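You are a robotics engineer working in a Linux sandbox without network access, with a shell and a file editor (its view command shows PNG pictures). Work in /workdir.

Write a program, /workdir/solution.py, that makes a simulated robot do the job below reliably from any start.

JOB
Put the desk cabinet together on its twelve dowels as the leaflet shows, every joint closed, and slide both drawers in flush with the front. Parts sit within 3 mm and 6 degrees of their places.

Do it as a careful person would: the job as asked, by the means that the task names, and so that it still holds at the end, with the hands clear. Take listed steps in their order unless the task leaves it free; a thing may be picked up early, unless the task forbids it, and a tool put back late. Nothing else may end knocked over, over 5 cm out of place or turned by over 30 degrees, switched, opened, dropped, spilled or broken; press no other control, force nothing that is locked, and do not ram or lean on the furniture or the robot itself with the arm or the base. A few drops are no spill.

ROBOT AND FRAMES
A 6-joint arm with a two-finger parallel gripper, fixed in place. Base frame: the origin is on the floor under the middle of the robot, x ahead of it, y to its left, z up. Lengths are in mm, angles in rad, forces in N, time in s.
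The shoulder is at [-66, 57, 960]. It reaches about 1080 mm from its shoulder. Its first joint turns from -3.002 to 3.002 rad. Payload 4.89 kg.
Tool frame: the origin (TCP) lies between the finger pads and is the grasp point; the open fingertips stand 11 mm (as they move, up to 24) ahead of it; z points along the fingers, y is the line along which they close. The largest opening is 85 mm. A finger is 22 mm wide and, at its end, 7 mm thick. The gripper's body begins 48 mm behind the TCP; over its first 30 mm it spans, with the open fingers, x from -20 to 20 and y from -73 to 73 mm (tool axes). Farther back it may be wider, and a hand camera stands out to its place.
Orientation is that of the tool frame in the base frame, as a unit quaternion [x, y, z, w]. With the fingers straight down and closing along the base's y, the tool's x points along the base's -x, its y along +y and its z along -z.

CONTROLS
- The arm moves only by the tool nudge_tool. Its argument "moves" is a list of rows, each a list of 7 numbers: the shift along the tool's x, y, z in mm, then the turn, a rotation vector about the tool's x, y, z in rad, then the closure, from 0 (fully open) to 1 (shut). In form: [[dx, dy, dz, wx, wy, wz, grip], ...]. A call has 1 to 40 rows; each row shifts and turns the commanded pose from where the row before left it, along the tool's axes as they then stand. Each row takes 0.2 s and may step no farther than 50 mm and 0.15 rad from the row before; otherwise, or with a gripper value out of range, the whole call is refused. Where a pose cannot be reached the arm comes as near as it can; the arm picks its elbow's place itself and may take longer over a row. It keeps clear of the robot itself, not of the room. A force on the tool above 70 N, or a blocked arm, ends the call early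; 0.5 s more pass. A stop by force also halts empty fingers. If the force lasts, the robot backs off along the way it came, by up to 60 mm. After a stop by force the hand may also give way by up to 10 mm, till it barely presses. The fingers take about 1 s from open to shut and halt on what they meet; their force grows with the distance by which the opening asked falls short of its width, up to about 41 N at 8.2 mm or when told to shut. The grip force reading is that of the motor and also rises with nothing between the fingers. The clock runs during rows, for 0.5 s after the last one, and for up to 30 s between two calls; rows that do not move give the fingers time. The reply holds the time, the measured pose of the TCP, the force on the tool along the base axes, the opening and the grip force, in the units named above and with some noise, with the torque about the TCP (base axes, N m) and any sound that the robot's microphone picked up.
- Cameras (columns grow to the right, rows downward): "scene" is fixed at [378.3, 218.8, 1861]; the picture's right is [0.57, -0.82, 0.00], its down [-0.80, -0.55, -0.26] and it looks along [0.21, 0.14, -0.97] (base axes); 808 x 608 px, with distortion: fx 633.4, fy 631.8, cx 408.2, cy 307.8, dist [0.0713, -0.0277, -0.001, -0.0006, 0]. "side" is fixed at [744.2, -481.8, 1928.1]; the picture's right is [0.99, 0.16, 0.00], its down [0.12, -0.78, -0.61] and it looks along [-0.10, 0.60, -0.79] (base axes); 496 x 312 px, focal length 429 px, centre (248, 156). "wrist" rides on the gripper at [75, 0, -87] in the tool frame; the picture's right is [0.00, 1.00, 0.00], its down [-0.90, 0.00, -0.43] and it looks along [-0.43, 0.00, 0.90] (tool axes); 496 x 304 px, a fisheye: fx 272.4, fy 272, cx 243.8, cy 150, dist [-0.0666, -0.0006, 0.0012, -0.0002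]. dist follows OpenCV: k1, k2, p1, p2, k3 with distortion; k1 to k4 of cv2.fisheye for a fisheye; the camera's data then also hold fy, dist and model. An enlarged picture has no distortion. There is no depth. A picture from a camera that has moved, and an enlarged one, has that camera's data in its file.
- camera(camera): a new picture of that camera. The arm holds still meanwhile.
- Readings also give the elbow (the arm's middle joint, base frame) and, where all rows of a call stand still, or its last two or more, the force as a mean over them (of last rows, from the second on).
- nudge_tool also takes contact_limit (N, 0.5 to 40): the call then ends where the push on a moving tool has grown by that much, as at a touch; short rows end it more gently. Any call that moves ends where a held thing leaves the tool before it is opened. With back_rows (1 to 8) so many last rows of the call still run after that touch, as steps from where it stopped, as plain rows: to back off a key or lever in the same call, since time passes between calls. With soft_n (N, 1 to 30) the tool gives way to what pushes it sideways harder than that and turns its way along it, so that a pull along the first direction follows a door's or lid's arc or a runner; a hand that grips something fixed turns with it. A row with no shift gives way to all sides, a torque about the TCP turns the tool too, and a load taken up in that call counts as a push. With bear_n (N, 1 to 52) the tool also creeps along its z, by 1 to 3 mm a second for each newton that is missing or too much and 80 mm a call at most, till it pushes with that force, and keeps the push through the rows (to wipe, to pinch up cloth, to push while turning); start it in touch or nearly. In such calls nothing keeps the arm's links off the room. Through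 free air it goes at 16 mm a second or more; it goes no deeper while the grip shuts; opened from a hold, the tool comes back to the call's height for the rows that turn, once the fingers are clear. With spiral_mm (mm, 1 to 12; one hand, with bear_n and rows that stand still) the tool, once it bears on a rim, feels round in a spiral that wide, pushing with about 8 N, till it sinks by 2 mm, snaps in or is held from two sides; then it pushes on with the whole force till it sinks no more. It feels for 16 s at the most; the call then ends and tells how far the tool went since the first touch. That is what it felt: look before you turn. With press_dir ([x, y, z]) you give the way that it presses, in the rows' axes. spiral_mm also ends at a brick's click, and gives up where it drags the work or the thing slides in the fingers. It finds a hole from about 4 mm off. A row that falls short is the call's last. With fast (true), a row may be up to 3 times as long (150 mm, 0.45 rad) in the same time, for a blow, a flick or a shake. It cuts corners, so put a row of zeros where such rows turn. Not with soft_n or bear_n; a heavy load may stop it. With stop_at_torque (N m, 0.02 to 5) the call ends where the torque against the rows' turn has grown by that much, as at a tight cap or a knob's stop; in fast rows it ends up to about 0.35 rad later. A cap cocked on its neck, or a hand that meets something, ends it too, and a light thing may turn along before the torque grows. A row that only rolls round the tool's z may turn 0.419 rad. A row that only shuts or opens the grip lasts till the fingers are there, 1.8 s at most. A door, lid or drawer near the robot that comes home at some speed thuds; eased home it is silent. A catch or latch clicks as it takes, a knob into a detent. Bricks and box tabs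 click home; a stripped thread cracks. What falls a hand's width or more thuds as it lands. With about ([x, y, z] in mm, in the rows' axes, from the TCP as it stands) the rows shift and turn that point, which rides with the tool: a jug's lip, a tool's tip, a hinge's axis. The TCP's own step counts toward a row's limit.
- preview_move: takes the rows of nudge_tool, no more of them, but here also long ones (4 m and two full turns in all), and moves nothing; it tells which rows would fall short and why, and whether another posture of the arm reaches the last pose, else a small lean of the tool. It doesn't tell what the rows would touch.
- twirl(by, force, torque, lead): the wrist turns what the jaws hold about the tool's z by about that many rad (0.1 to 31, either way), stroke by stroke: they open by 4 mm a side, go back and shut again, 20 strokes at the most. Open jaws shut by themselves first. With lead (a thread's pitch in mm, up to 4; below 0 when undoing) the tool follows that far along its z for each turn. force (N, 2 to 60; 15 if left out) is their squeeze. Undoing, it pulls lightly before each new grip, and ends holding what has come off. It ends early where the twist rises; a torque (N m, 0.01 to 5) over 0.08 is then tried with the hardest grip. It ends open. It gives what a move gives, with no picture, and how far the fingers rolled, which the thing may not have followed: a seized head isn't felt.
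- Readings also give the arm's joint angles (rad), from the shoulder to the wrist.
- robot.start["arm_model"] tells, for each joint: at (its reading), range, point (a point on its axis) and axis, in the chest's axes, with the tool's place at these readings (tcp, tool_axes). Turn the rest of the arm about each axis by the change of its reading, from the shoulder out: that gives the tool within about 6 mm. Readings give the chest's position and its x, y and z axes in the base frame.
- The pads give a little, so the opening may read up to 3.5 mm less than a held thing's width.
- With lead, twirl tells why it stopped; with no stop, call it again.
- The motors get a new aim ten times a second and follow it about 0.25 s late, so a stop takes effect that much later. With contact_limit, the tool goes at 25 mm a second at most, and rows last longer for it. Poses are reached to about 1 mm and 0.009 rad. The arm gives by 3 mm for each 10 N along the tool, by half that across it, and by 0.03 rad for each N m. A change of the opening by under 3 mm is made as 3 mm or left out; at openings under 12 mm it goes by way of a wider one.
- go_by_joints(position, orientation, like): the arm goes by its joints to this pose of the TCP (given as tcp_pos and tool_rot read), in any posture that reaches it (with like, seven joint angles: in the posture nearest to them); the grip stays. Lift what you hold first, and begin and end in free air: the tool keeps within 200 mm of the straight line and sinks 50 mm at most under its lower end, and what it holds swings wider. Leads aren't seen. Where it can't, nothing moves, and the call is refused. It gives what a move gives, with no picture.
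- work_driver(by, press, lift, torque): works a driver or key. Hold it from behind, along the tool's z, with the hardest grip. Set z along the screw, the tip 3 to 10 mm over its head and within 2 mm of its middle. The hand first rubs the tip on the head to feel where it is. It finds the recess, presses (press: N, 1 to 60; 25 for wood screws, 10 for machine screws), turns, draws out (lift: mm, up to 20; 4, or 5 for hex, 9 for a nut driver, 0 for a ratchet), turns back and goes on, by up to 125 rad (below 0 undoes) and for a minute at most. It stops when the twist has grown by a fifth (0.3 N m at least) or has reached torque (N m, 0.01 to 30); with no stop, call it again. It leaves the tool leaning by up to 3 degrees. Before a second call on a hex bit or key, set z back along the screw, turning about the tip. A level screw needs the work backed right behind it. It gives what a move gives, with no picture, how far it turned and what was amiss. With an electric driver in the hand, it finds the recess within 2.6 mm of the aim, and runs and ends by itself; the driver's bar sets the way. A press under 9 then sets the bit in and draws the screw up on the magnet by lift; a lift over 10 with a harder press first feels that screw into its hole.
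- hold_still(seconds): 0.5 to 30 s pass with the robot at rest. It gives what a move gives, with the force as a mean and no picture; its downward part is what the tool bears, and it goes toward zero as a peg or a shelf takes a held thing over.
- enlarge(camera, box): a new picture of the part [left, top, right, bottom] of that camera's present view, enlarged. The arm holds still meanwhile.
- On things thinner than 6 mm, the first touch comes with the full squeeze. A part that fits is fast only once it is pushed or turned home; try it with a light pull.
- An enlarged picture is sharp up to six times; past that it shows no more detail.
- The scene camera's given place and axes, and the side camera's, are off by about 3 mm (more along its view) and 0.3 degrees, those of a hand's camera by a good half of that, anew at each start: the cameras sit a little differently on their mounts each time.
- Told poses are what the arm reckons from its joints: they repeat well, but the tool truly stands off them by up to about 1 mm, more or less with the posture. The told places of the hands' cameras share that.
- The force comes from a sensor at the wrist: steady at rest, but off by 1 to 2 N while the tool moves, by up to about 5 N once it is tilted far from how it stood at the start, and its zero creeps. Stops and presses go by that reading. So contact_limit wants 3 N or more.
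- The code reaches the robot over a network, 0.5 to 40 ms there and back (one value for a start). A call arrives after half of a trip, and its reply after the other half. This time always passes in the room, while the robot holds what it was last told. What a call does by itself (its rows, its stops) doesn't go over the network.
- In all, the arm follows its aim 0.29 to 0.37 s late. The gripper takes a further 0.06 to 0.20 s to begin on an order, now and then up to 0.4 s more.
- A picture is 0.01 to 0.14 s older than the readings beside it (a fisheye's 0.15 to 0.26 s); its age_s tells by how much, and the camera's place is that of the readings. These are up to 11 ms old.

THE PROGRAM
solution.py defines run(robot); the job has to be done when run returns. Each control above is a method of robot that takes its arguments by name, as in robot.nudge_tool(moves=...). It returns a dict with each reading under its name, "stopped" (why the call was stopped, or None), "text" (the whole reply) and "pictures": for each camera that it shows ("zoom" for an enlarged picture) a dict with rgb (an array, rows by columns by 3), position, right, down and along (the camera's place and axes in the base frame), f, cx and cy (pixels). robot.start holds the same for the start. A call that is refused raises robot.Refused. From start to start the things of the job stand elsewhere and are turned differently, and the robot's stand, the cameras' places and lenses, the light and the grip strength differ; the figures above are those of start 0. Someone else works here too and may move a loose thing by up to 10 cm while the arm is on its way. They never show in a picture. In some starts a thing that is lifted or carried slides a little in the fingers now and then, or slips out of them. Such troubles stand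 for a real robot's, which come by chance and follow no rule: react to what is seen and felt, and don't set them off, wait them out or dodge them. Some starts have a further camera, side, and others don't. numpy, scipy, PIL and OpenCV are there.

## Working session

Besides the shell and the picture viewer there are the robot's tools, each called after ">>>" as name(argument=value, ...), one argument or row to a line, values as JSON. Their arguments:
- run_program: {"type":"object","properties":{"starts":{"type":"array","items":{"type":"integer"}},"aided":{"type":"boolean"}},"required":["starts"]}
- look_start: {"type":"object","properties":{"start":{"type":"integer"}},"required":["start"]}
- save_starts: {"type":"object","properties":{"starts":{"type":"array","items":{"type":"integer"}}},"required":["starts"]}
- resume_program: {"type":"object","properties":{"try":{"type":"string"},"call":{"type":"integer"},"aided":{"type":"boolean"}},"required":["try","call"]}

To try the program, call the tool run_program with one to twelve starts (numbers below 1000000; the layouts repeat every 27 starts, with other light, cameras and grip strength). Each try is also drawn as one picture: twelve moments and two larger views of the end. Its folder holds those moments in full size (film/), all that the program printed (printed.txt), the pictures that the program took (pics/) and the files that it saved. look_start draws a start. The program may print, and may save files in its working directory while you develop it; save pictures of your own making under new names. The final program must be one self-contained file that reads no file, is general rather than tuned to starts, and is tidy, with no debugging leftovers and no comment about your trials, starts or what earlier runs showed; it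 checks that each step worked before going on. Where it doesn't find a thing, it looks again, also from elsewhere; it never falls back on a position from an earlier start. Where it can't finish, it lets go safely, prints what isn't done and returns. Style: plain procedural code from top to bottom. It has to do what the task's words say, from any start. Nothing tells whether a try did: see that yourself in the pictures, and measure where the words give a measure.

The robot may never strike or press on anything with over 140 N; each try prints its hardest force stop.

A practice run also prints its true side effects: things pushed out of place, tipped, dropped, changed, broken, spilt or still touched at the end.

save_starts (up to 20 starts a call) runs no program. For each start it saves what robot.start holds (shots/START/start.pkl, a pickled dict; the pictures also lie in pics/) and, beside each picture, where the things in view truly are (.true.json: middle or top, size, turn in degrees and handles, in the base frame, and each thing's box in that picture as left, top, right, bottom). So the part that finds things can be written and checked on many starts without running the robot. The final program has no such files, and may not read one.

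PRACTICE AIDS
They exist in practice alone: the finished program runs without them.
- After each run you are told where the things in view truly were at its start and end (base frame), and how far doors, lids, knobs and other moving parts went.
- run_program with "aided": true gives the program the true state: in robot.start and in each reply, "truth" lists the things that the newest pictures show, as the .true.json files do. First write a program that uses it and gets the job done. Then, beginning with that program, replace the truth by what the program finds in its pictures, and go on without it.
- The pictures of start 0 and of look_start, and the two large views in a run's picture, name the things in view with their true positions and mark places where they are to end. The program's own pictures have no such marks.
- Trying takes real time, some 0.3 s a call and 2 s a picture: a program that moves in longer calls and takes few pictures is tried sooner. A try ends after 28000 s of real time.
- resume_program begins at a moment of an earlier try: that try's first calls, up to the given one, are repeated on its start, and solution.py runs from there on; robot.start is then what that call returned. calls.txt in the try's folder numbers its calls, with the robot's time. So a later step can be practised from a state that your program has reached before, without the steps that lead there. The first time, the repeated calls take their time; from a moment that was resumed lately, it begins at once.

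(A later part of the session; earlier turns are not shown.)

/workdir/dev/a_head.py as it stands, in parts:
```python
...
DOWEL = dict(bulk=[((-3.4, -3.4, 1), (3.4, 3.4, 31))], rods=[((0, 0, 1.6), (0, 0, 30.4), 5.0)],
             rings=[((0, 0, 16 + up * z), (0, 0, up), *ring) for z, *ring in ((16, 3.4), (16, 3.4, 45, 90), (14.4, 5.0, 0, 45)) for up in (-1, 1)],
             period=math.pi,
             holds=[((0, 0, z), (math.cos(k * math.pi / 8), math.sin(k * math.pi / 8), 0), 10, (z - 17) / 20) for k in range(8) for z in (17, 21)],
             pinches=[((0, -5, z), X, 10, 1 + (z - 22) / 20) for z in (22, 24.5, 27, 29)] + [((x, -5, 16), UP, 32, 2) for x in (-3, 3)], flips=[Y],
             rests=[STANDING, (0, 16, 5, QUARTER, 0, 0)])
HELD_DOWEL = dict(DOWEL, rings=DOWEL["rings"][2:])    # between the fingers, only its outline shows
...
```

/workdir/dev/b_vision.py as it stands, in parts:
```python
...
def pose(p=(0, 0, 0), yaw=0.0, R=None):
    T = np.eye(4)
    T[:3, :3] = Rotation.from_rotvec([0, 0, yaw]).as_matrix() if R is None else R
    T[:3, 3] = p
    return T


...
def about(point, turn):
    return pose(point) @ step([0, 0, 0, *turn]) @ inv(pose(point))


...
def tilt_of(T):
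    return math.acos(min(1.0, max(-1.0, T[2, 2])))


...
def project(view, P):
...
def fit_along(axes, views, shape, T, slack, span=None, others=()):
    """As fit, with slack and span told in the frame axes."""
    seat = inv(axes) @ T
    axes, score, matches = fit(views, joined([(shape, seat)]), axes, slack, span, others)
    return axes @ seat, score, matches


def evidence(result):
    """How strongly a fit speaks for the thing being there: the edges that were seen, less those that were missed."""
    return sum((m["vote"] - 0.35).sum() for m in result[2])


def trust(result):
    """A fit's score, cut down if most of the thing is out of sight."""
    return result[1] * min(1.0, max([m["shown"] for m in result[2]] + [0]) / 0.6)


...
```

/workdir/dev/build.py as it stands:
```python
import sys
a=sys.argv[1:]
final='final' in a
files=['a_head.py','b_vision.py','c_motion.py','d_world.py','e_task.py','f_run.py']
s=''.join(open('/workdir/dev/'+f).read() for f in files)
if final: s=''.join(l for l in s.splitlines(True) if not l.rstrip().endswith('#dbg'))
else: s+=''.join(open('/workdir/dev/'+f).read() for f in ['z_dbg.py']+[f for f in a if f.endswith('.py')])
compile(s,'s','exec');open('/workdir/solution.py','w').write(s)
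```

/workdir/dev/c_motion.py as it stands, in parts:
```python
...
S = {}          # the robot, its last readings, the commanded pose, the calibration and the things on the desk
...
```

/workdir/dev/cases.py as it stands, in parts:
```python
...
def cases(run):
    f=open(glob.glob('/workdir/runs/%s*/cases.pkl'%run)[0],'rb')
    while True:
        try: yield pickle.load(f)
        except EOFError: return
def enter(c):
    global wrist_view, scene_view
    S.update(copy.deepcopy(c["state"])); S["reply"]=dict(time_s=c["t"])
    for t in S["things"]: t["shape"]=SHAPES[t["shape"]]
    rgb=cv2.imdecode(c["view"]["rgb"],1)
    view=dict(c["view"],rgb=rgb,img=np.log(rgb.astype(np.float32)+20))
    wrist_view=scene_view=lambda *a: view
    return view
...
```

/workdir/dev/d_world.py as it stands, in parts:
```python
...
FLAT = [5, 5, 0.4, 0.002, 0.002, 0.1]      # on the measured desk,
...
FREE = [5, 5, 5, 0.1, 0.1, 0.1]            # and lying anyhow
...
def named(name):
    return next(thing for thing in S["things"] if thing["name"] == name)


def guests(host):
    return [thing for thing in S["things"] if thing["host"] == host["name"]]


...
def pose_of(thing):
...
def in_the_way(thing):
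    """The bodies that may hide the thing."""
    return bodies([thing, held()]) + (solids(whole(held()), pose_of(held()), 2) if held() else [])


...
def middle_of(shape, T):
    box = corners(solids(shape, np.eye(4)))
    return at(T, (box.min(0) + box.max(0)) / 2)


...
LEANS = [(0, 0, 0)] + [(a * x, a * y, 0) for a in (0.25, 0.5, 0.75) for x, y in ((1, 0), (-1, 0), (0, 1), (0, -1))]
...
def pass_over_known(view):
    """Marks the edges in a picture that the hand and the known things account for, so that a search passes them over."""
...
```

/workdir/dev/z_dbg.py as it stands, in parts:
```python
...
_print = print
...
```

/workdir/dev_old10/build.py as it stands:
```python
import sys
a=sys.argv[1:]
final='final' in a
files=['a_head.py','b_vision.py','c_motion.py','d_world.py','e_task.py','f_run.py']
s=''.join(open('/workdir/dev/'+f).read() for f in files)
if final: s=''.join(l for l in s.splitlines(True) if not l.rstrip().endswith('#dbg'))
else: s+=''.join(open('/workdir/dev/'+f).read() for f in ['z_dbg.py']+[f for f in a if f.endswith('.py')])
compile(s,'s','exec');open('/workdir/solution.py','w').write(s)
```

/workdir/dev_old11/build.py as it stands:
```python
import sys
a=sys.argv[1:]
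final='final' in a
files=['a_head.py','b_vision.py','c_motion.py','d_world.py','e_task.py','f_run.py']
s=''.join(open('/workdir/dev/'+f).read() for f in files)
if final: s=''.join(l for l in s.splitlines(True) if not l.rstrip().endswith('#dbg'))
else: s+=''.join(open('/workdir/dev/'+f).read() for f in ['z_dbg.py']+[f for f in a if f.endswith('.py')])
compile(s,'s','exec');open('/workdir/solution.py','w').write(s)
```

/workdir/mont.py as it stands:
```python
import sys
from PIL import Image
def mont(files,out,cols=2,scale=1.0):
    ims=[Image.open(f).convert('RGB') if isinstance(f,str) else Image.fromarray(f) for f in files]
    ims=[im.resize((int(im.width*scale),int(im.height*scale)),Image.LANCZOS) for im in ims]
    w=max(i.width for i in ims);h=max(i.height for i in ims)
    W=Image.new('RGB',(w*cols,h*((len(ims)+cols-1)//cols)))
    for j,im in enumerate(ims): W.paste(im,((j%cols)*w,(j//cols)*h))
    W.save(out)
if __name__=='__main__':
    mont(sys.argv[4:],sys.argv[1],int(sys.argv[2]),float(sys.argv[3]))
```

```bash
cd /workdir; grep -v "press\b\|  mv " runs/056_start53/log.txt | sed -n '/TEST drop dowel 9/,$p' | cut -c1-200 | head -150; cat show.py; ls runs/056_start53 | grep "^f0[012]" | head -70
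```

```text
[62] !!!! TEST drop dowel 9
[66] !!!! lower dowel: the dowel 9 slipped in the fingers
[77]   check leaflet [0.1 0.9 0.4] 0.75
[77]   check top [-0.  -0.  -2.2] 0.84
[77]   check base [-0.9  0.8 -0.7] 0.86
[77]   check drawer 1 [-3.   0.5 -2.5] 0.89
[77]   check drawer 2 [-2.3  0.3 -3.1] 0.89
[77]   check dowel block [-0.4  0.  -0.8] 0.8
[77]   check rack [-0.  -0.  -0.1] 0.84
[77]   check upright 1 [ 0.   0.  -1.5] 0.87
[77]   check upright 2 [-0. -0. -0.] 0.92
[77]   check upright 3 [ 0.  -0.  -0.2] 0.89
[87]     inspected dowel 9 [598.4 512.2 746.5] [ -3.6 -13.1  99.1] 0.24 0.11 [-4, -32, -10, -8, -24]
[87]     level [600.1 514.1 756.5] 0.24 0.22 -9 10.2
[92]     guess dowel 9 [618.5 515.4 765.2] [-3.2 95.7 28.9] 0.96 0.96 43
[92]     guess dowel 9 [616.9 513.7 774. ] [-0.5 81.5 58. ] 0.86 0.86 39
[92]     guess dowel 9 [616.9 513.6 774.1] [-81.2  -3.2  58.3] 0.86 0.86 39
[92]     guess dowel 9 [422.  521.1 756.4] [-31.8   2.9  94.8] 0.72 0.72 18
[92]     guess dowel 9 [418.4 520.6 772. ] [22.6  2.5 97.4] 0.68 0.68 13
[92]     guess dowel 9 [418.6 520.5 772.3] [ 2.7 23.8 97.1] 0.66 0.66 12
[105]     inspected dowel 9 [619.1 515.8 766.5] [-54.4  83.9  -0.2] 0.95 0.95 [41, 38, 38, 45, 80, 80, 80, 79]
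[105]     level [619.1 515.8 766.5] 0.93 0.93 77 0.4
[105]   dowel from its hole [3.1 9.7 5. ] 1.5707963267948963
[105] pick dowel 9 lean 50 room 3.0 [ 0.  18.8 35.8]  pinch
[110]   look dowel 9 [ 0.3 -0.5 -0.1] 1 0.72
[110]   look dowel 9 [ 0.2 -0.6 -0.1] 1 0.71
[110]   look dowel 9 [ 0.2 -0.6 -0.1] 1 0.71
[114]   gripped 9.9 [ 1.5 -1.1  0.8]
[124]   in hand dowel 9 [ 0.1 -0.5 -0.4] [-1.5  2.2 -1. ] 0.65
[124]   in hand dowel 9 [ 0.  -0.5 -0.9] [-1.5  4.6 -1.1] 0.66
[124]   in hand dowel 9 [ 0.1 -0.5 -0.6] [  2.6 -73.7  -0.9] 0.89
[124]   look base [-0.2  0.4 -0.5] 0 0.98
[128]   lowered 8.0 [-0.3  0.4]
[148]   pressed -0.22
[149] === step 2 lower dowel (-108.0, 40.0, False) real 112 cpu 16
[149] pick dowel 10 lean 0 room 5.6 [ 0.  0. 41.]  
[155]   look dowel block [-0.   0.2  0.7] -1 0.83
[155]   look dowel block [-0.   0.2  0.7] -1 0.83
[155]   seat dowel 10 [ 0.  -0.4  0.1] [0.7 0.4 0. ] 0.76
[160]   gripped 9.9 [-0.5 -0.1  0.7]
[165]   in hand dowel 10 [ 0.  -0.3  0.4] [1.5 6.8 0. ] 0.95
[165]   look base [ 0.2 -0.8 -0.3] 7 0.93
[169]   lowered -2.0 [0.4 0.2]
[177]   pressed -0.12
[178] === step 3 lower dowel (0.0, -40.0, False) real 131 cpu 17
[178] pick dowel 11 lean 0 room 5.6 [ 0.  0. 41.]  
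[184]   look dowel block [0.2 0.2 0.4] 0 0.82
[184]   look dowel block [0.2 0.2 0.4] 0 0.82
[184]   seat dowel 11 [ 0.  -0.4  0.1] [0.7 0.3 0. ] 0.75
[189]   gripped 9.9 [-0.3  0.1  0.2]
[195]   in hand dowel 11 [ 0.1 -0.3  0.8] [ 0.5 14.1  0. ] 0.95
[195]   look base [-0.6 -0.1  0.1] -1 0.92
[195]   look base [-0.6 -0.1  0.1] -1 0.92
[197] !!!! TEST drop dowel 11
[201] !!!! lower dowel: the dowel 11 slipped in the fingers
[213]   check leaflet [0.  0.8 0.4] 0.75
[213]   check top [-0.  -0.  -2.2] 0.84
[213]   check base [-0.6  0.9 -0.6] 0.84
[213]   check drawer 1 [-3.   0.5 -2.6] 0.89
[213]   check drawer 2 [-2.2  0.3 -3.1] 0.89
[213]   check dowel block [-0.6 -0.4 -0.7] 0.8
[213]   check rack [-0. -0.  0.] 0.84
[213]   check upright 1 [ 0.1 -0.  -1.6] 0.87
[213]   check upright 2 [ 0. -0.  0.] 0.92
[213]   check upright 3 [-0.  -0.  -0.2] 0.89
[224]     inspected dowel 11 [662.8 425.7 764.7] [  0.8   0.1 100. ] 0.5 0.5 [16, 16, 16, 15, 16]
[224]     level [662.7 425.7 776.3] 0.21 0.21 -22 12.5
[230]     guess dowel 11 [840.4 326.4 768.4] [-30.8 -11.1  94.5] 0.7 0.7 17
[230]     guess dowel 11 [838.  325.  779.3] [ -2.6 -37.8  92.6] 0.58 0.58 14
[230]     guess dowel 11 [842.  330.2 763.1] [-8.8 -5.5 99.5] 0.56 0.56 7
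[230]     guess dowel 11 [388.7 551.1 756.2] [-32.3  -2.4  94.6] 0.68 0.68 16
[230]     guess dowel 11 [365.  583.  772.4] [-0.4 50.6 86.2] 0.52 0.52 13
[230]     guess dowel 11 [365.8 579.4 772. ] [  0.7 -27.1  96.3] 0.66 0.66 12
[230]     guess dowel 11 [422.  520.9 756.5] [-30.3   3.7  95.2] 0.71 0.71 18
[230]     guess dowel 11 [422.5 526.  756.4] [ -7.4 -49.3  86.7] 0.7 0.7 17
[230]     guess dowel 11 [228.8 591.  754.5] [ 1.7 71.2 70.2] 0.56 0.56 16
[244]     inspected dowel 11 [419.4 520.7 746.1] [-6.4 29.6 95.3] 0.55 0.4 [14, 0, 0, 6, 10]
[244]     level [421.2 517.6 756.3] 0.22 0.22 -13 11.8
[254]     inspected dowel 11 [842.  343.  752.7] [52.6 -1.9 85. ] 0.74 0.34 [-4, -7, -7, 10, 10, 7]
[254]     level [844.3 340.6 756.1] 0.22 0.14 -6 7.5
[268]     inspected dowel 11 [226.  603.7 728.3] [48.1 87.4  7.1] 0.35 0.35 [-16, -16, -14, -14, 0, 0, -15, -15]
[268]     level [223.5 603.  744.9] 0.23 0.23 -17 17.9
[279]     inspected dowel 11 [364.2 591.8 750.1] [-2.8 72.1 69.2] 0.57 0.53 [13, -24, -13, -24, -21, -16, 9, -14]
[279]     level [364.2 591.8 745.1] 0.0 0.0 0 16.3
[284]     guess dowel 11 [839.9 334.  764.2] [ -1.6 -19.4  98.1] 0.57 0.55 10
[284]     guess dowel 11 [570.7 384.  805.4] [ -1.2  97.  -24.5] 0.5 0.5 8
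[284]     guess dowel 11 [667.3 431.8 755.3] [19.2  3.2 98.1] 0.54 0.49 8
[288]     guess dowel 11 [417.5 516.2 771.6] [50.2 -3.5 86.4] 0.67 0.67 13
[288]     guess dowel 11 [417.4 515.9 772.2] [ 6.3 49.9 86.4] 0.66 0.66 13
[288]     guess dowel 11 [365.1 587.7 756.4] [66.3 -1.1 74.8] 0.6 0.6 8
[292]     guess dowel 11 [241.3 587.6 737.2] [50.8 86.1  3.4] 0.51 0.51 13
[292]     guess dowel 11 [241.3 587.6 737.2] [50.8 86.1  3.4] 0.51 0.51 13
[292]     guess dowel 11 [241.  588.6 735.9] [85.4 50.1 14.2] 0.5 0.5 12
[302]     inspected dowel 11 [417.4 531.1 749.8] [-7.4 59.2 80.2] 0.52 0.52 [-17, -20, -15, 10, 9, 9, 12, 11]
[302]     level [415.8 530.5 756.2] 0.07 0.07 -27 11.3
[313]     inspected dowel 11 [239.8 582.8 738.9] [73.  68.4 -0.9] 0.35 0.35 [-2, -2, 0, 0, -24, -24, -2, -2]
[313]     level [239.4 582.2 745.8] 0.29 0.29 -8 6.3
[323]     inspected dowel 11 [278.1 551.5 729.7] [ 4.9 99.9  1.9] 0.33 0.33 [-3, -3]
[323]     level [279.5 554.4 745.8] 0.22 0.22 -20 15.7
[334]     inspected dowel 11 [846.6 335.4 759.9] [  6.9 -27.7  95.8] 0.45 0.23 [4]
[334]     level [849.5 336.9 756.1] 0.33 0.09 0 5.4
[341]     guess dowel 11 [422.4 521.4 756.7] [-35.2  -2.1  93.6] 0.71 0.71 17
[341]     guess dowel 11 [224.4 597.  747.4] [ 67.7  72.  -15.2] 0.55 0.55 15
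[341]     guess dowel 11 [224.4 597.  747.4] [ 67.7  72.  -15.2] 0.55 0.55 15
[341]     guess dowel 11 [224.5 596.9 748. ] [ 67.7  71.8 -16.1] 0.57 0.57 16
[341]     guess dowel 11 [224.5 596.9 748. ] [ 67.7  71.8 -16.1] 0.57 0.57 16
[341]     guess dowel 11 [224.5 597.1 747.7] [ 47.9  86.3 -16.4] 0.57 0.57 15
[341]     guess dowel 11 [ 397.5 1121.   748.4] [  4.   95.7 -28.6] 0.6 0.6 19
[341]     guess dowel 11 [ 397.5 1121.   748.4] [  4.   95.7 -28.6] 0.6 0.6 19
[341]     guess dowel 11 [ 397.7 1122.4  746. ] [-25.2  94.3 -21.8] 0.58 0.58 17
[341]     guess dowel 11 [556.2 295.2 743.6] [ 0.6 99.5 10.2] 0.46 0.46 8
[341]     guess dowel 11 [556.2 295.2 743.6] [ 0.6 99.5 10.2] 0.46 0.46 8
[341]     guess dowel 11 [556.  295.1 744.8] [68.4 72.2 10.5] 0.46 0.46 8
[341]     guess dowel 11 [415.4 521.3 756.5] [-29.5  -3.3  95.5] 0.64 0.64 14
[341]     guess dowel 11 [418.7 520.5 772.3] [  0.9 -24.2  97. ] 0.62 0.62 11
[341]     guess dowel 11 [418.6 520.5 771.8] [ 19.4 -13.   97.2] 0.62 0.62 10
[341]     guess dowel 11 [475.5 576.3 772.2] [ -2.2 -21.4  97.7] 0.4 0.4 3
[341]     guess dowel 11 [ 405.5 1128.9  748.2] [  4.6  95.8 -28.2] 0.61 0.61 18
[341]     guess dowel 11 [ 405.5 1128.9  748.2] [  4.6  95.8 -28.2] 0.61 0.61 18
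[341]     guess dowel 11 [ 405.7 1130.4  745.6] [ -1.6  97.1 -23.8] 0.6 0.6 17
[341]     guess dowel 11 [ 924.8 -102.   746.8] [24.3 92.5 29.2] 0.71 0.71 27
[341]     guess dowel 11 [ 924.8 -102.   746.8] [24.3 92.5 29.2] 0.71 0.71 27
[341]     guess dowel 11 [ 924.6 -101.9  747.4] [-40.9  86.6  28.7] 0.7 0.7 26
[341]     guess dowel 11 [842.1 333.6 766.5] [  4.3 -21.8  97.5] 0.63 0.63 18
[341]     guess dowel 11 [1011.8  275.8  765.1] [ 7.5 11.8 99. ] 0.6 0.6 17
[341]     guess dowel 11 [840.5 326.2 768.6] [-33.6  -4.8  94.1] 0.69 0.69 17
[341]     guess dowel 11 [840.6 326.9 768.2] [-28.5  -3.5  95.8] 0.73 0.7 17
[341]     guess dowel 11 [840.9 335.  762.6] [-5.  39.1 91.9] 0.54 0.54 11
[341]     guess dowel 11 [839.1 336.  763.2] [55.1  5.8 83.2] 0.5 0.5 9
[341]     guess dowel 11 [ 817.6 1161.4  753.9] [ -4.5 -73.4  67.7] 0.41 0.41 5
[341]     guess dowel 11 [ 817.6 1161.4  753.9] [ -4.5 -73.4  67.7] 0.41 0.41 5
[341]     guess dowel 11 [ 807.4 1171.8  753.7] [ -2.9  75.5 -65.5] 0.41 0.41 4
[341]     guess dowel 11 [ 924.  -101.4  748.7] [ 6.1 93.6 34.8] 0.71 0.71 25
[341]     guess dowel 11 [ 924.  -101.4  748.7] [ 6.1 93.6 34.8] 0.71 0.71 25
[341]     guess dowel 11 [ 924.6 -102.   746.8] [19.2 95.3 23.4] 0.66 0.66 22
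[341]     guess dowel 11 [1011.5  276.   765.9] [13.4  9.9 98.6] 0.55 0.55 14
[341]     guess dowel 11 [1006.7  272.4  789.3] [-0.8 99.3 11.8] 0.58 0.58 13
[341]     guess dowel 11 [1017.1  277.9  767. ] [34.9 -3.7 93.6] 0.67 0.67 10
[341]     guess dowel 11 [928.7 377.8 754.6] [ 4.6 90.7 41.8] 0.65 0.65 22
[341]     guess dowel 11 [928.7 377.8 754.6] [ 4.6 90.7 41.8] 0.65 0.65 22
[341]     guess dowel 11 [929.4 377.9 752.7] [-2.1 93.3 35.9] 0.66 0.66 21
[381]     inspected dowel 11 [ 931.8 -105.5  731.9] [ 5.5 99.8  0.4] 0.34 0.34 [-1, -1, -1, -1, -1, -1, -1, -1]
[381]     level [ 932.1 -104.1  745.6] 0.21 0.21 -18 13.3
[396]     inspected dowel 11 [933.1 395.6 744.3] [-5.1 99.7  5.3] 0.64 0.44 [0, 0, 2, 2, 3, 3, 15, 15]
[396]     level [933.8 393.  750.3] 0.22 0.22 -15 6.6
[406]     inspected dowel 11 [781.3  41.5 740.5] [ 48.5  86.9 -10. ] 0.11 0.11 [-38, -38, -37, -37, -37, -37, -36, -36]
[406]     level [780.6  40.9 744.9] 0.1 0.1 -38 6.1
[421]     inspected dowel 11 [ 407.3 1135.7  746.9] [  2.9  78.6 -61.8] 0.21 0.21 [-23, -23, -21, -21, -23, -23, -35, -35]
[421]     level [ 409.2 1138.7  744.1] 0.16 0.16 -28 11.7
[426]     guess dowel 11 [414.2 524.4 754.2] [ 1.1 42.7 90.4] 0.66 0.6 13
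"""show.py COLS SCALE RUN:t0-t1[:word] ... -> pics/a.png"""
import sys,glob,os
from mont import mont
fs=[]
for a in sys.argv[3:]:
    p=a.split(':'); t=[float(x) for x in p[1].split('-')]; t=[t[0]-1,t[-1]+0.1]
    fs+=[f for f in sorted(glob.glob('/workdir/runs/%s*/f[0-9]*.jpg'%p[0])) if t[0]<=int(os.path.basename(f)[1:].split('_')[0])<=t[1] and (len(p)<3 or p[2] in os.path.basename(f))]
if os.path.exists('pics/a.png'): os.remove('pics/a.png')
print([os.path.basename(f) for f in fs]); mont(fs[:12],'/workdir/pics/a.png',int(sys.argv[1]),float(sys.argv[2]))
f0050_001_dowel_block.jpg
f0059_002_held_dowel_9.jpg
f0059_003_base.jpg
f0087_004_inspect_dowel_9.jpg
f0087_005_inspect_dowel_9.jpg
f0092_006_guess_dowel_9.jpg
f0092_007_guess_dowel_9.jpg
f0105_008_inspect_dowel_9.jpg
f0105_009_inspect_dowel_9.jpg
f0109_010_dowel_9.jpg
f0123_011_held_dowel_9.jpg
f0123_012_base.jpg
f0155_013_dowel_block.jpg
f0164_014_held_dowel_10.jpg
f0164_015_base.jpg
f0184_016_dowel_block.jpg
f0194_017_held_dowel_11.jpg
f0194_018_base.jpg
f0223_019_inspect_dowel_11.jpg
f0223_020_inspect_dowel_11.jpg
f0229_021_guess_dowel_11.jpg
f0229_022_guess_dowel_11.jpg
f0229_023_guess_dowel_11.jpg
f0244_024_inspect_dowel_11.jpg
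f0244_025_inspect_dowel_11.jpg
f0254_026_inspect_dowel_11.jpg
f0254_027_inspect_dowel_11.jpg
f0267_028_inspect_dowel_11.jpg
f0267_029_inspect_dowel_11.jpg
f0278_030_inspect_dowel_11.jpg
f0278_031_inspect_dowel_11.jpg
f0283_032_guess_dowel_11.jpg
f0287_033_guess_dowel_11.jpg
f0292_034_guess_dowel_11.jpg
```

```bash
cd /workdir; python3 show.py 2 0.8 056_start53:223-224:inspect 056_start26:480-495:inspect;  grep -v "press\b\|  mv \|guess\|check" runs/056_start26/log.txt | sed -n '/TEST drop dowel 9/,$p' | cut -c1-200 | head -70; grep -n "DOWEL" dev/a_head.py
```

```text
['f0223_019_inspect_dowel_11.jpg', 'f0223_020_inspect_dowel_11.jpg', 'f0488_076_inspect_dowel_11.jpg', 'f0488_077_inspect_dowel_11.jpg']
[61] !!!! TEST drop dowel 9
[65] !!!! lower dowel: the dowel 9 slipped in the fingers
[86]     inspected dowel 9 [593.4 508.7 773.9] [ -2.4  -0.7 100. ] 0.56 0.56 [27, 27, 28, 27, 28]
[86]     level [593.4 508.6 774.6] 0.53 0.53 24 3.2
[86]   dowel from its hole [-0.4 -0.2  0. ] 2.1073424255447017e-08
[86] pick dowel 9 lean 0 room 8.1 [ 0.  0. 41.]  
[90]   look dowel 9 [-0.4 -0.6 -0. ] -78 0.53
[90]   look dowel 9 [-0.4 -0.5 -0.1] -83 0.52
[90]   look dowel 9 [-0.9 -1.1 -0.1] -83 0.58
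[90] !!!! lower dowel: the dowel 9 is not where it was seen
[115]     inspected dowel 9 [419.1 519.5 746.5] [-31.5  16.3  93.5] 0.56 0.41 [0, 10, 7, 7, 7, 14, 11, 14]
[115]     level [421.1 517.3 756.2] 0.22 0.22 -12 11.7
[125]     inspected dowel 9 [593.4 508.5 774. ] [  2.1   1.  100. ] 0.57 0.57 [29]
[125]     level [593.4 508.4 774.6] 0.54 0.54 25 3.1
[139]     inspected dowel 9 [412.2 528.7 750.2] [75.9  7.5 64.7] 0.56 0.38 [9, 5, 12, 11, 7, 12, 8, 8]
[139]     level [412.2 528.7 745. ] 0.0 0.0 0 15.7
[149]     inspected dowel 9 [599.2 512.5 776.5] [ -2.9  58.4 -81.1] 0.24 0.24 [-17, -18]
[149]     level [602.3 514.3 777. ] 0.11 0.11 -38 7.6
[196]     inspected dowel 9 [1029.2 -108.7  741.6] [ 6.2 99.8 -1. ] 0.43 0.43 [-16, -16, 11, 11, 12, 12, -2, -2]
[196]     level [1029.1 -108.5  744.3] 0.31 0.31 -7 3.6
[212]     inspected dowel 9 [ 390.3 1117.7  745.1] [ -0.9  96.5 -26.4] 0.17 0.17 [-29, -29, -29, -29, -29, -29, -26, -26]
[212]     level [ 395.  1121.7  744.5] 0.13 0.13 -29 4.1
[226]     inspected dowel 9 [1101.   343.4  747.6] [ 0.6 99.3 11.8] 0.65 0.18 [-9, 5, -9, -10, -2, -10, -12, -11]
[226]     level [1100.4  343.8  748.9] 0.64 0.39 16 4.3
[238]     inspected dowel 9 [ 990.2 -133.6  738. ] [-1.  99.9  5.1] 0.35 0.35 [-2, -2, 0, 0]
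[238]     level [ 988.5 -133.9  745. ] 0.23 0.23 -18 7.8
[343]     inspected dowel 9 [693.7 233.9 800.9] [71.2 70.2 -1.4] 0.44 0.44 [7, 7, 6, 5, 8, 12, 1]
[343]     level [692.2 235.1 804.5] 0.37 0.37 3 4.4
[353]     inspected dowel 9 [692.5 235.3 744.7] [-55.9  82.3  10.6] 0.59 0.59 [20, 19, 19, 13, 19, 19, 21, 10]
[353]     level [692.5 235.4 744.8] 0.51 0.51 13 2.0
[365]     inspected dowel 9 [1032.9 -119.2  746.6] [-0.4 82.7 56.2] 0.29 0.29 [-12, -12, -12, -12, -7, -7, -12, -12]
[365]     level [1033.7 -119.9  743.7] 0.38 0.38 5 10.6
[377]     inspected dowel 9 [1037.9 -100.3  740.8] [ 9.2 99.6  0. ] 0.37 0.37 [-29, -29, -19, -19, -18, -18, 3, 3]
[377]     level [1037.9 -100.2  745.2] 0.24 0.24 -14 4.2
[377]   dowel from its hole [-0.2 -0.3  0. ] 2.1073424255447017e-08
[377] pick dowel 9 lean 0 room 8.1 [ 0.  0. 41.]  
[384]   look dowel 9 [-0.2 -0.4 -0.1] -131 0.59
[384]   look dowel 9 [-0.4 -1.2 -0.1] -125 0.64
[384]   look dowel 9 [-0.4 -1.2 -0.1] -124 0.61
[389]   gripped 9.9 [-0.1 -0.6  0.6]
[394]   in hand dowel 9 [0.  0.2 0.1] [-1.   3.4 -0. ] 0.59
[394]   in hand dowel 9 [0.  0.2 1.4] [ -0.3 -23.1  -0. ] 0.97
[394]   look base [0.2 0.2 0. ] 1 0.94
[397]   lowered 9.7 [ 0.2 -0.5]
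[414]   pressed 0.27
[415] === step 2 lower dowel (-108.0, 40.0, False) real 308 cpu 75
[415] pick dowel 10 lean 0 room 5.6 [ 0.  0. 41.]  
[421]   look dowel block [-0.1  0.1  0.6] 0 0.84
[421]   look dowel block [-0.1  0.1  0.6] 0 0.84
[421]   seat dowel 10 [ 0.1 -0.4  0. ] [0.6 0.6 0. ] 0.77
[425]   gripped 9.9 [-0.2 -0.8 -0.5]
[430]   in hand dowel 10 [-0.   0.3 -0.2] [-1.9  3.4 -0. ] 0.95
[430]   look base [-0.1  0.2  0. ] 1 0.92
[430]   look base [-0.1  0.2  0. ] 1 0.92
[435]   lowered -1.7 [0.2 0.1]
[442]   pressed 0.27
[443] === step 3 lower dowel (0.0, -40.0, False) real 328 cpu 76
[443] pick dowel 11 lean 0 room 5.6 [ 0.  0. 41.]  
[449]   look dowel block [ 0.1 -0.1  0.5] 0 0.84
[449]   look dowel block [ 0.1 -0.1  0.5] 0 0.84
[449]   seat dowel 11 [ 0.1 -0.4  0. ] [ 0.6  0.7 -0. ] 0.77
[454]   gripped 9.9 [-0.6 -0.6 -0.1]
[460]   in hand dowel 11 [0.  0.2 0.1] [ 0.6  5.6 -0. ] 0.97
[460]   look base [ 0.1 -0.1  0.2] -1 0.93
[462] !!!! TEST drop dowel 11
[466] !!!! lower dowel: the dowel 11 slipped in the fingers
[489]     inspected dowel 11 [662.6 425.7 765.1] [  0.1  -0.1 100. ] 0.51 0.51 [17, 17, 17, 17, 18]
[489]     level [662.6 425.7 776.3] 0.23 0.23 -19 12.0
[509]     inspected dowel 11 [419.2 519.9 746.2] [-33.   -0.8  94.4] 0.59 0.43 [15, 15, 15, 12, 16, 16, 7, 8]
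[509]     level [421.  517.7 755.9] 0.25 0.24 -9 11.8
25:BASE_TOP, UPRIGHT_HEIGHT, PANEL_HEIGHT, DOWEL_LENGTH, TOP_THICKNESS = 21.0, 60.0, 67.5, 32.0, 18.0
72:DOWEL = dict(bulk=[((-3.4, -3.4, 1), (3.4, 3.4, 31))], rods=[((0, 0, 1.6), (0, 0, 30.4), 5.0)],
78:HELD_DOWEL = dict(DOWEL, rings=DOWEL["rings"][2:])    # between the fingers, only its outline shows
```

View /workdir/pics/a.png

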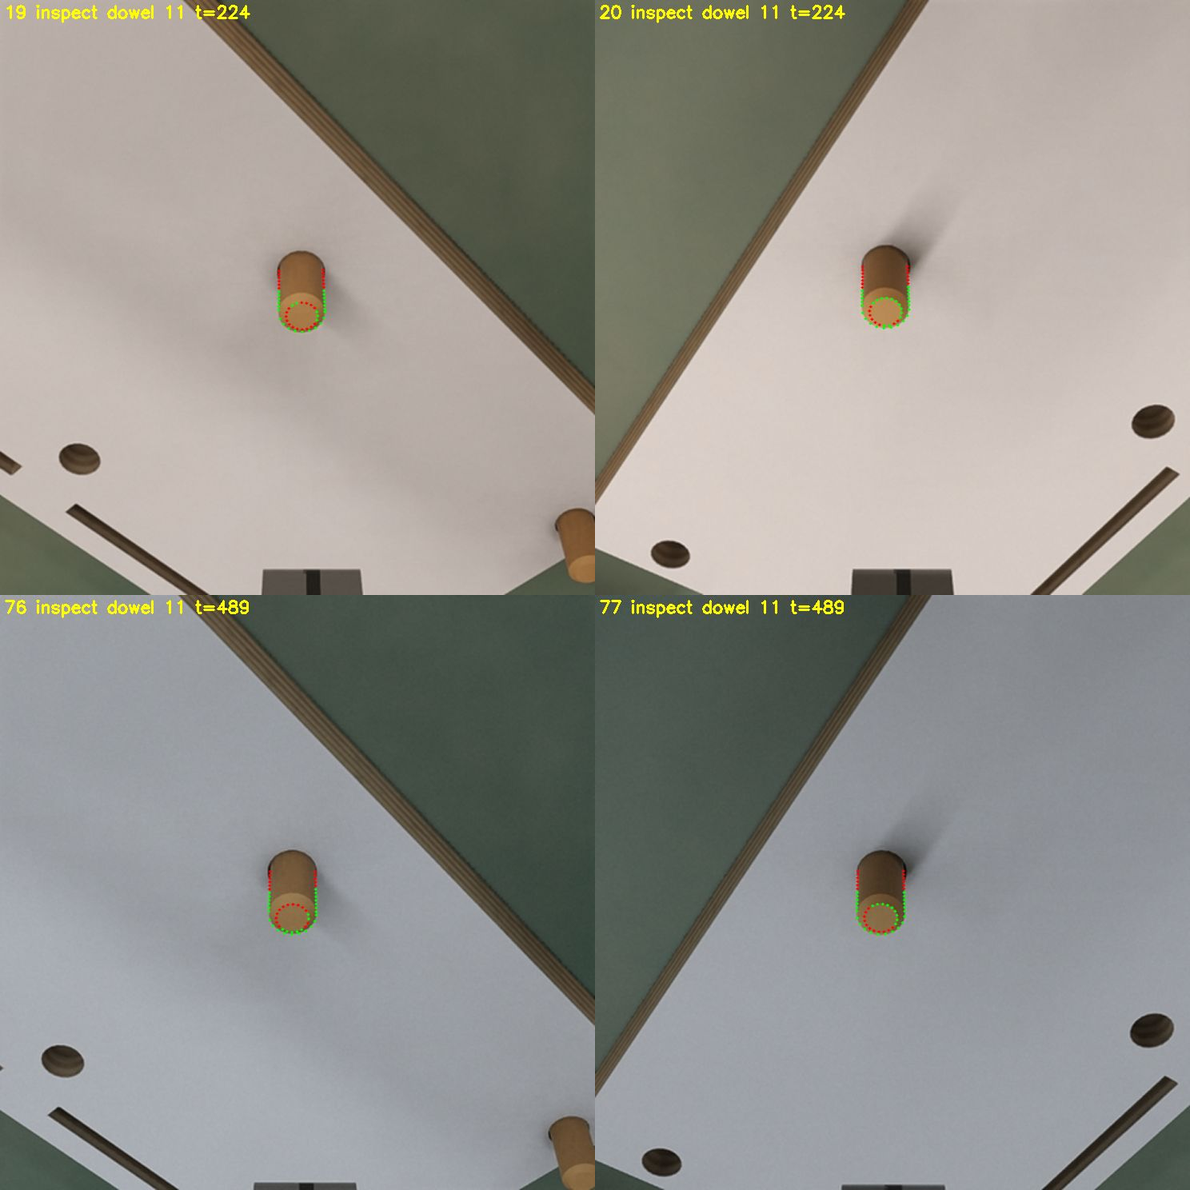

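```bash
cd /workdir/dev; cat cases.py; sed -n 68,89p a_head.py; grep -n "fresh" *.py | grep -v "^[t-z]"; sed -n '/^def joined/,/^def /p' b_vision.py a_head.py
```

```text
"""Offline access to recorded pictures with the program's state."""
import glob, sys, copy
exec(compile(open('/workdir/solution.py').read(),'/workdir/solution.py','exec'))
sys.path.insert(0,'/workdir')
from mont import mont
S["reply"]=dict(time_s=0)
def cases(run):
    f=open(glob.glob('/workdir/runs/%s*/cases.pkl'%run)[0],'rb')
    while True:
        try: yield pickle.load(f)
        except EOFError: return
def enter(c):
    global wrist_view, scene_view
    S.update(copy.deepcopy(c["state"])); S["reply"]=dict(time_s=c["t"])
    for t in S["things"]: t["shape"]=SHAPES[t["shape"]]
    rgb=cv2.imdecode(c["view"]["rgb"],1)
    view=dict(c["view"],rgb=rgb,img=np.log(rgb.astype(np.float32)+20))
    wrist_view=scene_view=lambda *a: view
    return view
SHOWN=[]
def dbg_fit(name,view,items,others=()):
    im=cv2.resize(view["rgb"],None,fx=1.5,fy=1.5,interpolation=cv2.INTER_CUBIC)
    for shape,T in items:
        p=edge_profiles(view,shape,T,others,2)
        if p:
            w,v=nearest_edge(p,offsets(p,T),1.2)
            for q,x in zip(p["uv"],v): cv2.circle(im,tuple(int(a) for a in np.round(((q+0.5)*1.5-0.5)*8)),9,(0,255,0) if x>0.4 else (255,0,0),-1,cv2.LINE_AA,3)
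    cv2.putText(im,"%s t=%.0f"%(name,S["reply"]["time_s"]),(5,22),0,0.7,(255,255,0),2)
    SHOWN.append(im)
learn_arm(pickle.load(open("/workdir/shots/1/start.pkl","rb")))
              + [((x, y, z), X, 6, abs(y + 9) / 40 + (z - 23) / 20) for x in (-41.2, 41.2) for y in (-24, -9, 2, 12, 24) for z in (29, 39)],
              rests=[STANDING, (-25, 0, 44.2, 0, QUARTER, 0), (25, 0, 44.2, 0, -QUARTER, 0), (0, -25, DRAWER_BACK, -QUARTER, 0, 0)],
              tips=[(0, -2.05, 0), (0, 2.05, 0), (-2.05, 0, 0), (2.05, 0, 0)])
KNOB = dict(DRAWER, holds=[((0, y, 20), X, 18, 0) for y in (-76, -80)])
DOWEL = dict(bulk=[((-3.4, -3.4, 1), (3.4, 3.4, 31))], rods=[((0, 0, 1.6), (0, 0, 30.4), 5.0)],
             rings=[((0, 0, 16 + up * z), (0, 0, up), *ring) for z, *ring in ((16, 3.4), (16, 3.4, 45, 90), (14.4, 5.0, 0, 45)) for up in (-1, 1)],
             period=math.pi,
             holds=[((0, 0, z), (math.cos(k * math.pi / 8), math.sin(k * math.pi / 8), 0), 10, (z - 17) / 20) for k in range(8) for z in (17, 21)],
             pinches=[((0, -5, z), X, 10, 1 + (z - 22) / 20) for z in (22, 24.5, 27, 29)] + [((x, -5, 16), UP, 32, 2) for x in (-3, 3)], flips=[Y],
             rests=[STANDING, (0, 16, 5, QUARTER, 0, 0)])
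HELD_DOWEL = dict(DOWEL, rings=DOWEL["rings"][2:])    # between the fingers, only its outline shows
HOLDER = dict(boxes=[((-80, -60, 0), (80, 60, 17.5))], period=math.pi)
HOLDER_SEATS = [(x, y, 6.0) for y in (-40, 0, 40) for x in (-60, -20, 20, 60)]
RACK = dict(boxes=[((-30, -45, 0), (30, 45, 21.8))], lines=[((-30, y, 21.8), (30, y, 21.8)) for y in (-27.6, -22.4, 22.4, 27.6)],
            pitch=3.0, period=math.pi,
            holds=[((0, y, 11), X, 60, 0) for y in (-39, 39)] + [((0, 0, 5), X, 60, 0)], rests=[STANDING], strokes=[35])
RACK_SEATS, RACK_PLAY = [(0, -25, 6.2), (0, 25, 6.2)], 0.1
LEAFLET = dict(lines=loop([(-211, 130, 230), (-211, 0, 4), (211, 0, 4), (211, 130, 230)])[1:],
               bulk=[((-210, 1 + 13 * k, 0), (210, 250, 23 * (k + 1))) for k in range(12)], pitch=8.0, period=2 * math.pi)

EDGE_CONTRAST = 0.02
DESK_HEIGHT = 740.0    # the usual height; it only seeds the first fit, the desk itself is measured
b_vision.py:184:    if "fresh" in view:
b_vision.py:185:        strength *= cv2.remap(view["fresh"], q[..., 0], q[..., 1], cv2.INTER_LINEAR)
b_vision.py:297:    if "fresh" in view:
b_vision.py:298:        inside &= cv2.erode(cv2.remap(view["fresh"], uv[..., 0], uv[..., 1], cv2.INTER_LINEAR), np.ones((2, 2), np.uint8)) > 0.9
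d_world.py:204:    fresh = np.ones(view["img"].shape[:2], np.float32)
d_world.py:214:            cv2.polylines(fresh, list(ends), False, 0, int(2 + 1.2 * m["scale"]))
d_world.py:217:            cv2.fillConvexPoly(fresh, cv2.convexHull(np.round(project(view, box)).astype(np.int32)), 0)
d_world.py:218:    return dict(view, fresh=fresh)
def joined(members):
    """One shape made of several, given as (shape, its pose in the whole)."""
    return dict(members=list(members), period=2 * math.pi)


def outline(shape, eye):
```

```bash
cd /workdir/dev; python3 build.py; cat > y3.py <<'E'
exec(open('cases.py').read())
for run in ('056_start26','056_start53'):
    cs=[c for c in cases(run)]
    ins=[c for c in cs if c["caller"]=="inspect"]
    for a,b in zip(ins[::2],ins[1::2]):
        va=enter(a); vb=enter(b); th=named(a["name"]); M=th["hole"]
        uv=project(vb,middle_of(DOWEL,M)[None])[0]
        if not (60<uv[0]<440 and 60<uv[1]<440): continue
        others=in_the_way(th); mid=middle_of(DOWEL,M); out=[]
        for views in ([pass_over_known(va),pass_over_known(vb)],[va,vb]):
            for shape in (DOWEL,HELD_DOWEL):
                fits=[]
                for lean in LEANS[:5]:
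                    r=[about(mid,0.6*np.array(lean))@M]
                    for span in ((4,4,22,0,0,0),(1.5,1.5,3,.12,.12,.04),None):
                        r=fit_along(pose(middle_of(shape,r[0])),views,shape,r[0],FREE,span,others)
                    fits.append(r)
                r=max(fits,key=evidence); out.append("%s t%.2f e%.0f"%(middle_of(shape,r[0])-mid,trust(r),evidence(r)))
        _print(run,a["t"],' | '.join(out))
    for c in cs:
        if c["caller"]=="look" and c["name"].startswith("dowel ") and c["name"]!="dowel block":
            v=enter(c); th=named(c["name"])
            _print('look',c["t"],[round(fit_along(pose(np.r_[th["T"][:2,3],S["desk"]]),[v],s,th["T"],FLAT,(4,4,0,0,0,0.03),in_the_way(th))[1],2) for s in (DOWEL,HELD_DOWEL)])
E
python3 y3.py
```

```text
056_start26 81.6 [-0.6 -0.3  5.9] t0.56 e28 | [-0.6 -0.3  5.7] t0.63 e26 | [-0.5 -0.3  5.9] t0.76 e54 | [-0.5 -0.3  5.7] t0.92 e53
056_start26 120.4 [-0.5  0.1  6. ] t0.57 e29 | [-0.5  0.1  5.8] t0.64 e27 | [-0.4  0.1  6. ] t0.76 e54 | [-0.4  0.1  5.8] t0.93 e54
056_start26 144.4 [-0.6  0.1  5.8] t0.55 e26 | [-0.6  0.1  5.8] t0.63 e26 | [-0.5  0.   5.8] t0.76 e54 | [-0.5  0.   5.8] t0.93 e54
056_start26 483.8 [-0.5 -0.1 -3. ] t0.51 e18 | [-0.5 -0.  -3.2] t0.61 e19 | [-0.5 -0.1 -3. ] t0.70 e38 | [-0.5 -0.1 -3.2] t0.90 e39
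056_start26 808.1 [-0.4 -0.  -3.5] t0.52 e18 | [-0.4 -0.  -3.6] t0.63 e20 | [-0.4 -0.1 -3.5] t0.70 e37 | [-0.4 -0.  -3.6] t0.90 e39
056_start26 830.8 [-0.2 -0.1 -3.5] t0.53 e20 | [-0.2 -0.  -3.6] t0.61 e19 | [-0.2 -0.1 -3.5] t0.70 e38 | [-0.2 -0.1 -3.6] t0.92 e40
056_start26 1198.1 [-0.2 -0.3 -3.2] t0.52 e18 | [-0.2 -0.2 -3.4] t0.62 e19 | [-0.2 -0.3 -3.2] t0.71 e39 | [-0.2 -0.3 -3.4] t0.91 e40
look 90.3 [0.52, 0.67]
look 383.9 [0.64, 0.7]
056_start53 82.5 [  5.1   3.2 -21.6] t0.11 e-4 | [  5.4   3.6 -20.1] t0.11 e-1 | [  1.9   2.2 -22.5] t0.21 e6 | [ -0.6  -0.2 -20.7] t0.36 e14
056_start53 100.6 [  6.8   6.  -20.9] t0.10 e-5 | [  4.2  -3.4 -16.4] t0.11 e-4 | [ -2.4  -1.3 -19.5] t0.40 e12 | [ -0.8  -0.3 -20.5] t0.36 e14
056_start53 219.0 [-0.9 -0.1 -3.5] t0.50 e16 | [-1.   0.1 -3.6] t0.57 e16 | [-1.  -0.1 -3.5] t0.70 e38 | [-1.1 -0.1 -3.6] t0.88 e38
056_start53 578.5 [ 0.1  0.1 -3.9] t0.53 e19 | [ 0.   0.2 -4. ] t0.62 e21 | [-0.   0.1 -3.9] t0.70 e38 | [ 0.   0.1 -4. ] t0.85 e37
056_start53 934.5 [-0.  -0.2 -3.5] t0.49 e15 | [-0.   2.  -3.6] t0.56 e15 | [-0.2 -0.1 -3.5] t0.68 e36 | [-0.2 -0.1 -3.7] t0.86 e36
look 109.6 [0.71, 0.97]
```

```bash
cd /workdir/dev; cat > y4.py <<'E'
exec(open('cases.py').read())
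import os
for run in sorted(os.listdir('../runs')):
    if not os.path.exists('../runs/%s/cases.pkl'%run) or run<'030': continue
    n=0
    for c in cases(run):
        if c["caller"]=="look" and c["name"].startswith("dowel "):
            if c["name"]=="dowel block":
                n+=1
                if n!=3: continue
            v=enter(c); th=named(c["name"])
            if c["name"]=="dowel block":
                th=min(guests(th),key=lambda g:np.linalg.norm((pose_of(g)-S["tool"])[:2,3]))
            T=pose_of(th)
            rs=[fit_along(pose(np.r_[T[:2,3],S["desk"]]),[v],s,T,FLAT,(4,4,0,0,0,0.03),in_the_way(th)) for s in (DOWEL,HELD_DOWEL)]
            _print(run,c["name"],c["t"],round(tilt_of(T),1),[round(r[1],2) for r in rs],middle_of(DOWEL,rs[0][0])-middle_of(DOWEL,rs[1][0]))
E
timeout 500 python3 y4.py
```

```text
030_start30 dowel 12 104.4 1.6 [0.8, 0.92] [-0.6 -0.4  0.2]
030_start30 dowel 11 186.6 1.6 [0.95, 0.98] [-0.  0.  0.]
030_start30 dowel block 239.9 0.0 [0.77, 0.99] [0.1 0.1 0. ]
030_start30 dowel 3 770.9 1.6 [0.91, 0.97] [-0.  0.  0.]
030_start36 dowel block 161.7 0.0 [0.8, 0.99] [0.1 0.1 0. ]
030_start36 dowel 12 244.4 1.6 [0.95, 0.98] [-0.  0.  0.]
030_start36 dowel 12 265.9 1.6 [0.95, 0.98] [ 0. -0.  0.]
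034_start27 dowel block 110.8 0.0 [0.72, 0.95] [0.1 0.1 0. ]
034_start28 dowel block 148.7 0.0 [0.72, 0.96] [0.1 0.2 0. ]
034_start29 dowel block 137.3 0.0 [0.73, 0.96] [0.1 0.1 0. ]
034_start31 dowel block 124.9 0.0 [0.74, 0.94] [0.  0.2 0. ]
034_start35 dowel block 115.9 0.0 [0.79, 0.99] [0.1 0.1 0. ]
034_start37 dowel block 111.6 0.0 [0.75, 0.98] [0.1 0.1 0. ]
034_start38 dowel block 120.3 0.0 [0.74, 0.95] [0.1 0.1 0. ]
034_start40 dowel block 136.0 0.0 [0.78, 0.99] [0.1 0.1 0. ]
038_start54 dowel block 111.4 0.0 [0.77, 0.98] [0.1 0.1 0. ]
038_start56 dowel block 146.5 0.0 [0.75, 0.98] [0.1 0.1 0. ]
038_start57 dowel block 144.2 0.0 [0.75, 0.98] [0.  0.1 0. ]
038_start59 dowel block 111.5 0.0 [0.76, 0.97] [0.1 0.2 0. ]
038_start60 dowel block 154.9 0.0 [0.77, 0.99] [0.1 0.1 0. ]
038_start63 dowel block 150.8 0.0 [0.75, 0.98] [0.1 0.1 0. ]
038_start64 dowel block 112.0 0.0 [0.78, 0.99] [0.1 0.1 0. ]
038_start65 dowel block 115.7 0.0 [0.72, 0.96] [0.1 0.2 0. ]
038_start67 dowel block 154.9 0.0 [0.74, 0.98] [0.1 0.1 0. ]
038_start85 dowel block 168.0 0.0 [0.8, 0.99] [0.  0.3 0. ]
039_start63 dowel block 144.3 0.0 [0.74, 0.97] [0.1 0.1 0. ]
039_start65 dowel block 114.8 0.0 [0.71, 0.96] [0.1 0.2 0. ]
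040_start117 dowel block 171.5 0.0 [0.76, 0.97] [0.1 0.1 0. ]
040_start55 dowel block 133.9 0.0 [0.77, 0.99] [0.1 0.2 0. ]
040_start58 dowel block 162.2 0.0 [0.77, 0.99] [0.1 0.3 0. ]
040_start62 dowel block 120.0 0.0 [0.79, 0.99] [0.1 0.1 0. ]
040_start86 dowel block 114.5 0.0 [0.7, 0.93] [0.1 0.1 0. ]
040_start88 dowel block 105.6 0.0 [0.76, 0.98] [0.1 0.1 0. ]
040_start90 dowel block 173.5 0.0 [0.73, 0.97] [0.1 0.1 0. ]
040_start92 dowel block 122.1 0.0 [0.7, 0.95] [0.  0.1 0. ]
040_start93 dowel 11 128.3 1.6 [0.83, 0.94] [-0.5 -0.3  0.2]
040_start93 dowel block 159.7 0.0 [0.78, 0.99] [0.1 0.1 0. ]
040_start93 dowel 8 252.0 0.0 [0.79, 0.94] [ 0.  0. -0.]
040_start94 dowel block 149.8 0.0 [0.76, 0.96] [0.1 0.1 0. ]
043_start15 dowel block 149.4 0.0 [0.76, 0.99] [0.1 0.2 0. ]
043_start20 dowel block 115.9 0.0 [0.74, 0.98] [0.1 0.1 0. ]
049_start24 dowel block 142.0 0.0 [0.73, 0.96] [0.1 0.2 0. ]
049_start25 dowel block 161.9 0.0 [0.76, 0.98] [0.1 0.1 0. ]
049_start26 dowel block 129.1 0.0 [0.76, 0.99] [0.1 0.2 0. ]
049_start26 dowel 6 266.3 1.6 [0.86, 0.93] [-0.2 -0.2  0.1]
049_start26 dowel 6 294.4 0.0 [0.82, 0.97] [ 0.   0.  -0.1]
049_start531 dowel block 176.8 0.0 [0.81, 0.98] [0.1 0.1 0. ]
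056_start26 dowel 9 90.3 0.0 [0.52, 0.67] [0.4 0.5 0. ]
056_start26 dowel 9 383.9 0.0 [0.64, 0.7] [-0.2 -0.7  0.1]
056_start26 dowel block 449.1 0.0 [0.77, 0.99] [0.1 0.2 0. ]
056_start53 dowel 9 109.6 1.6 [0.71, 0.97] [-0.6 -0.1  0.2]
056_start53 dowel block 184.1 0.0 [0.74, 0.98] [0.1 0.2 0. ]
```

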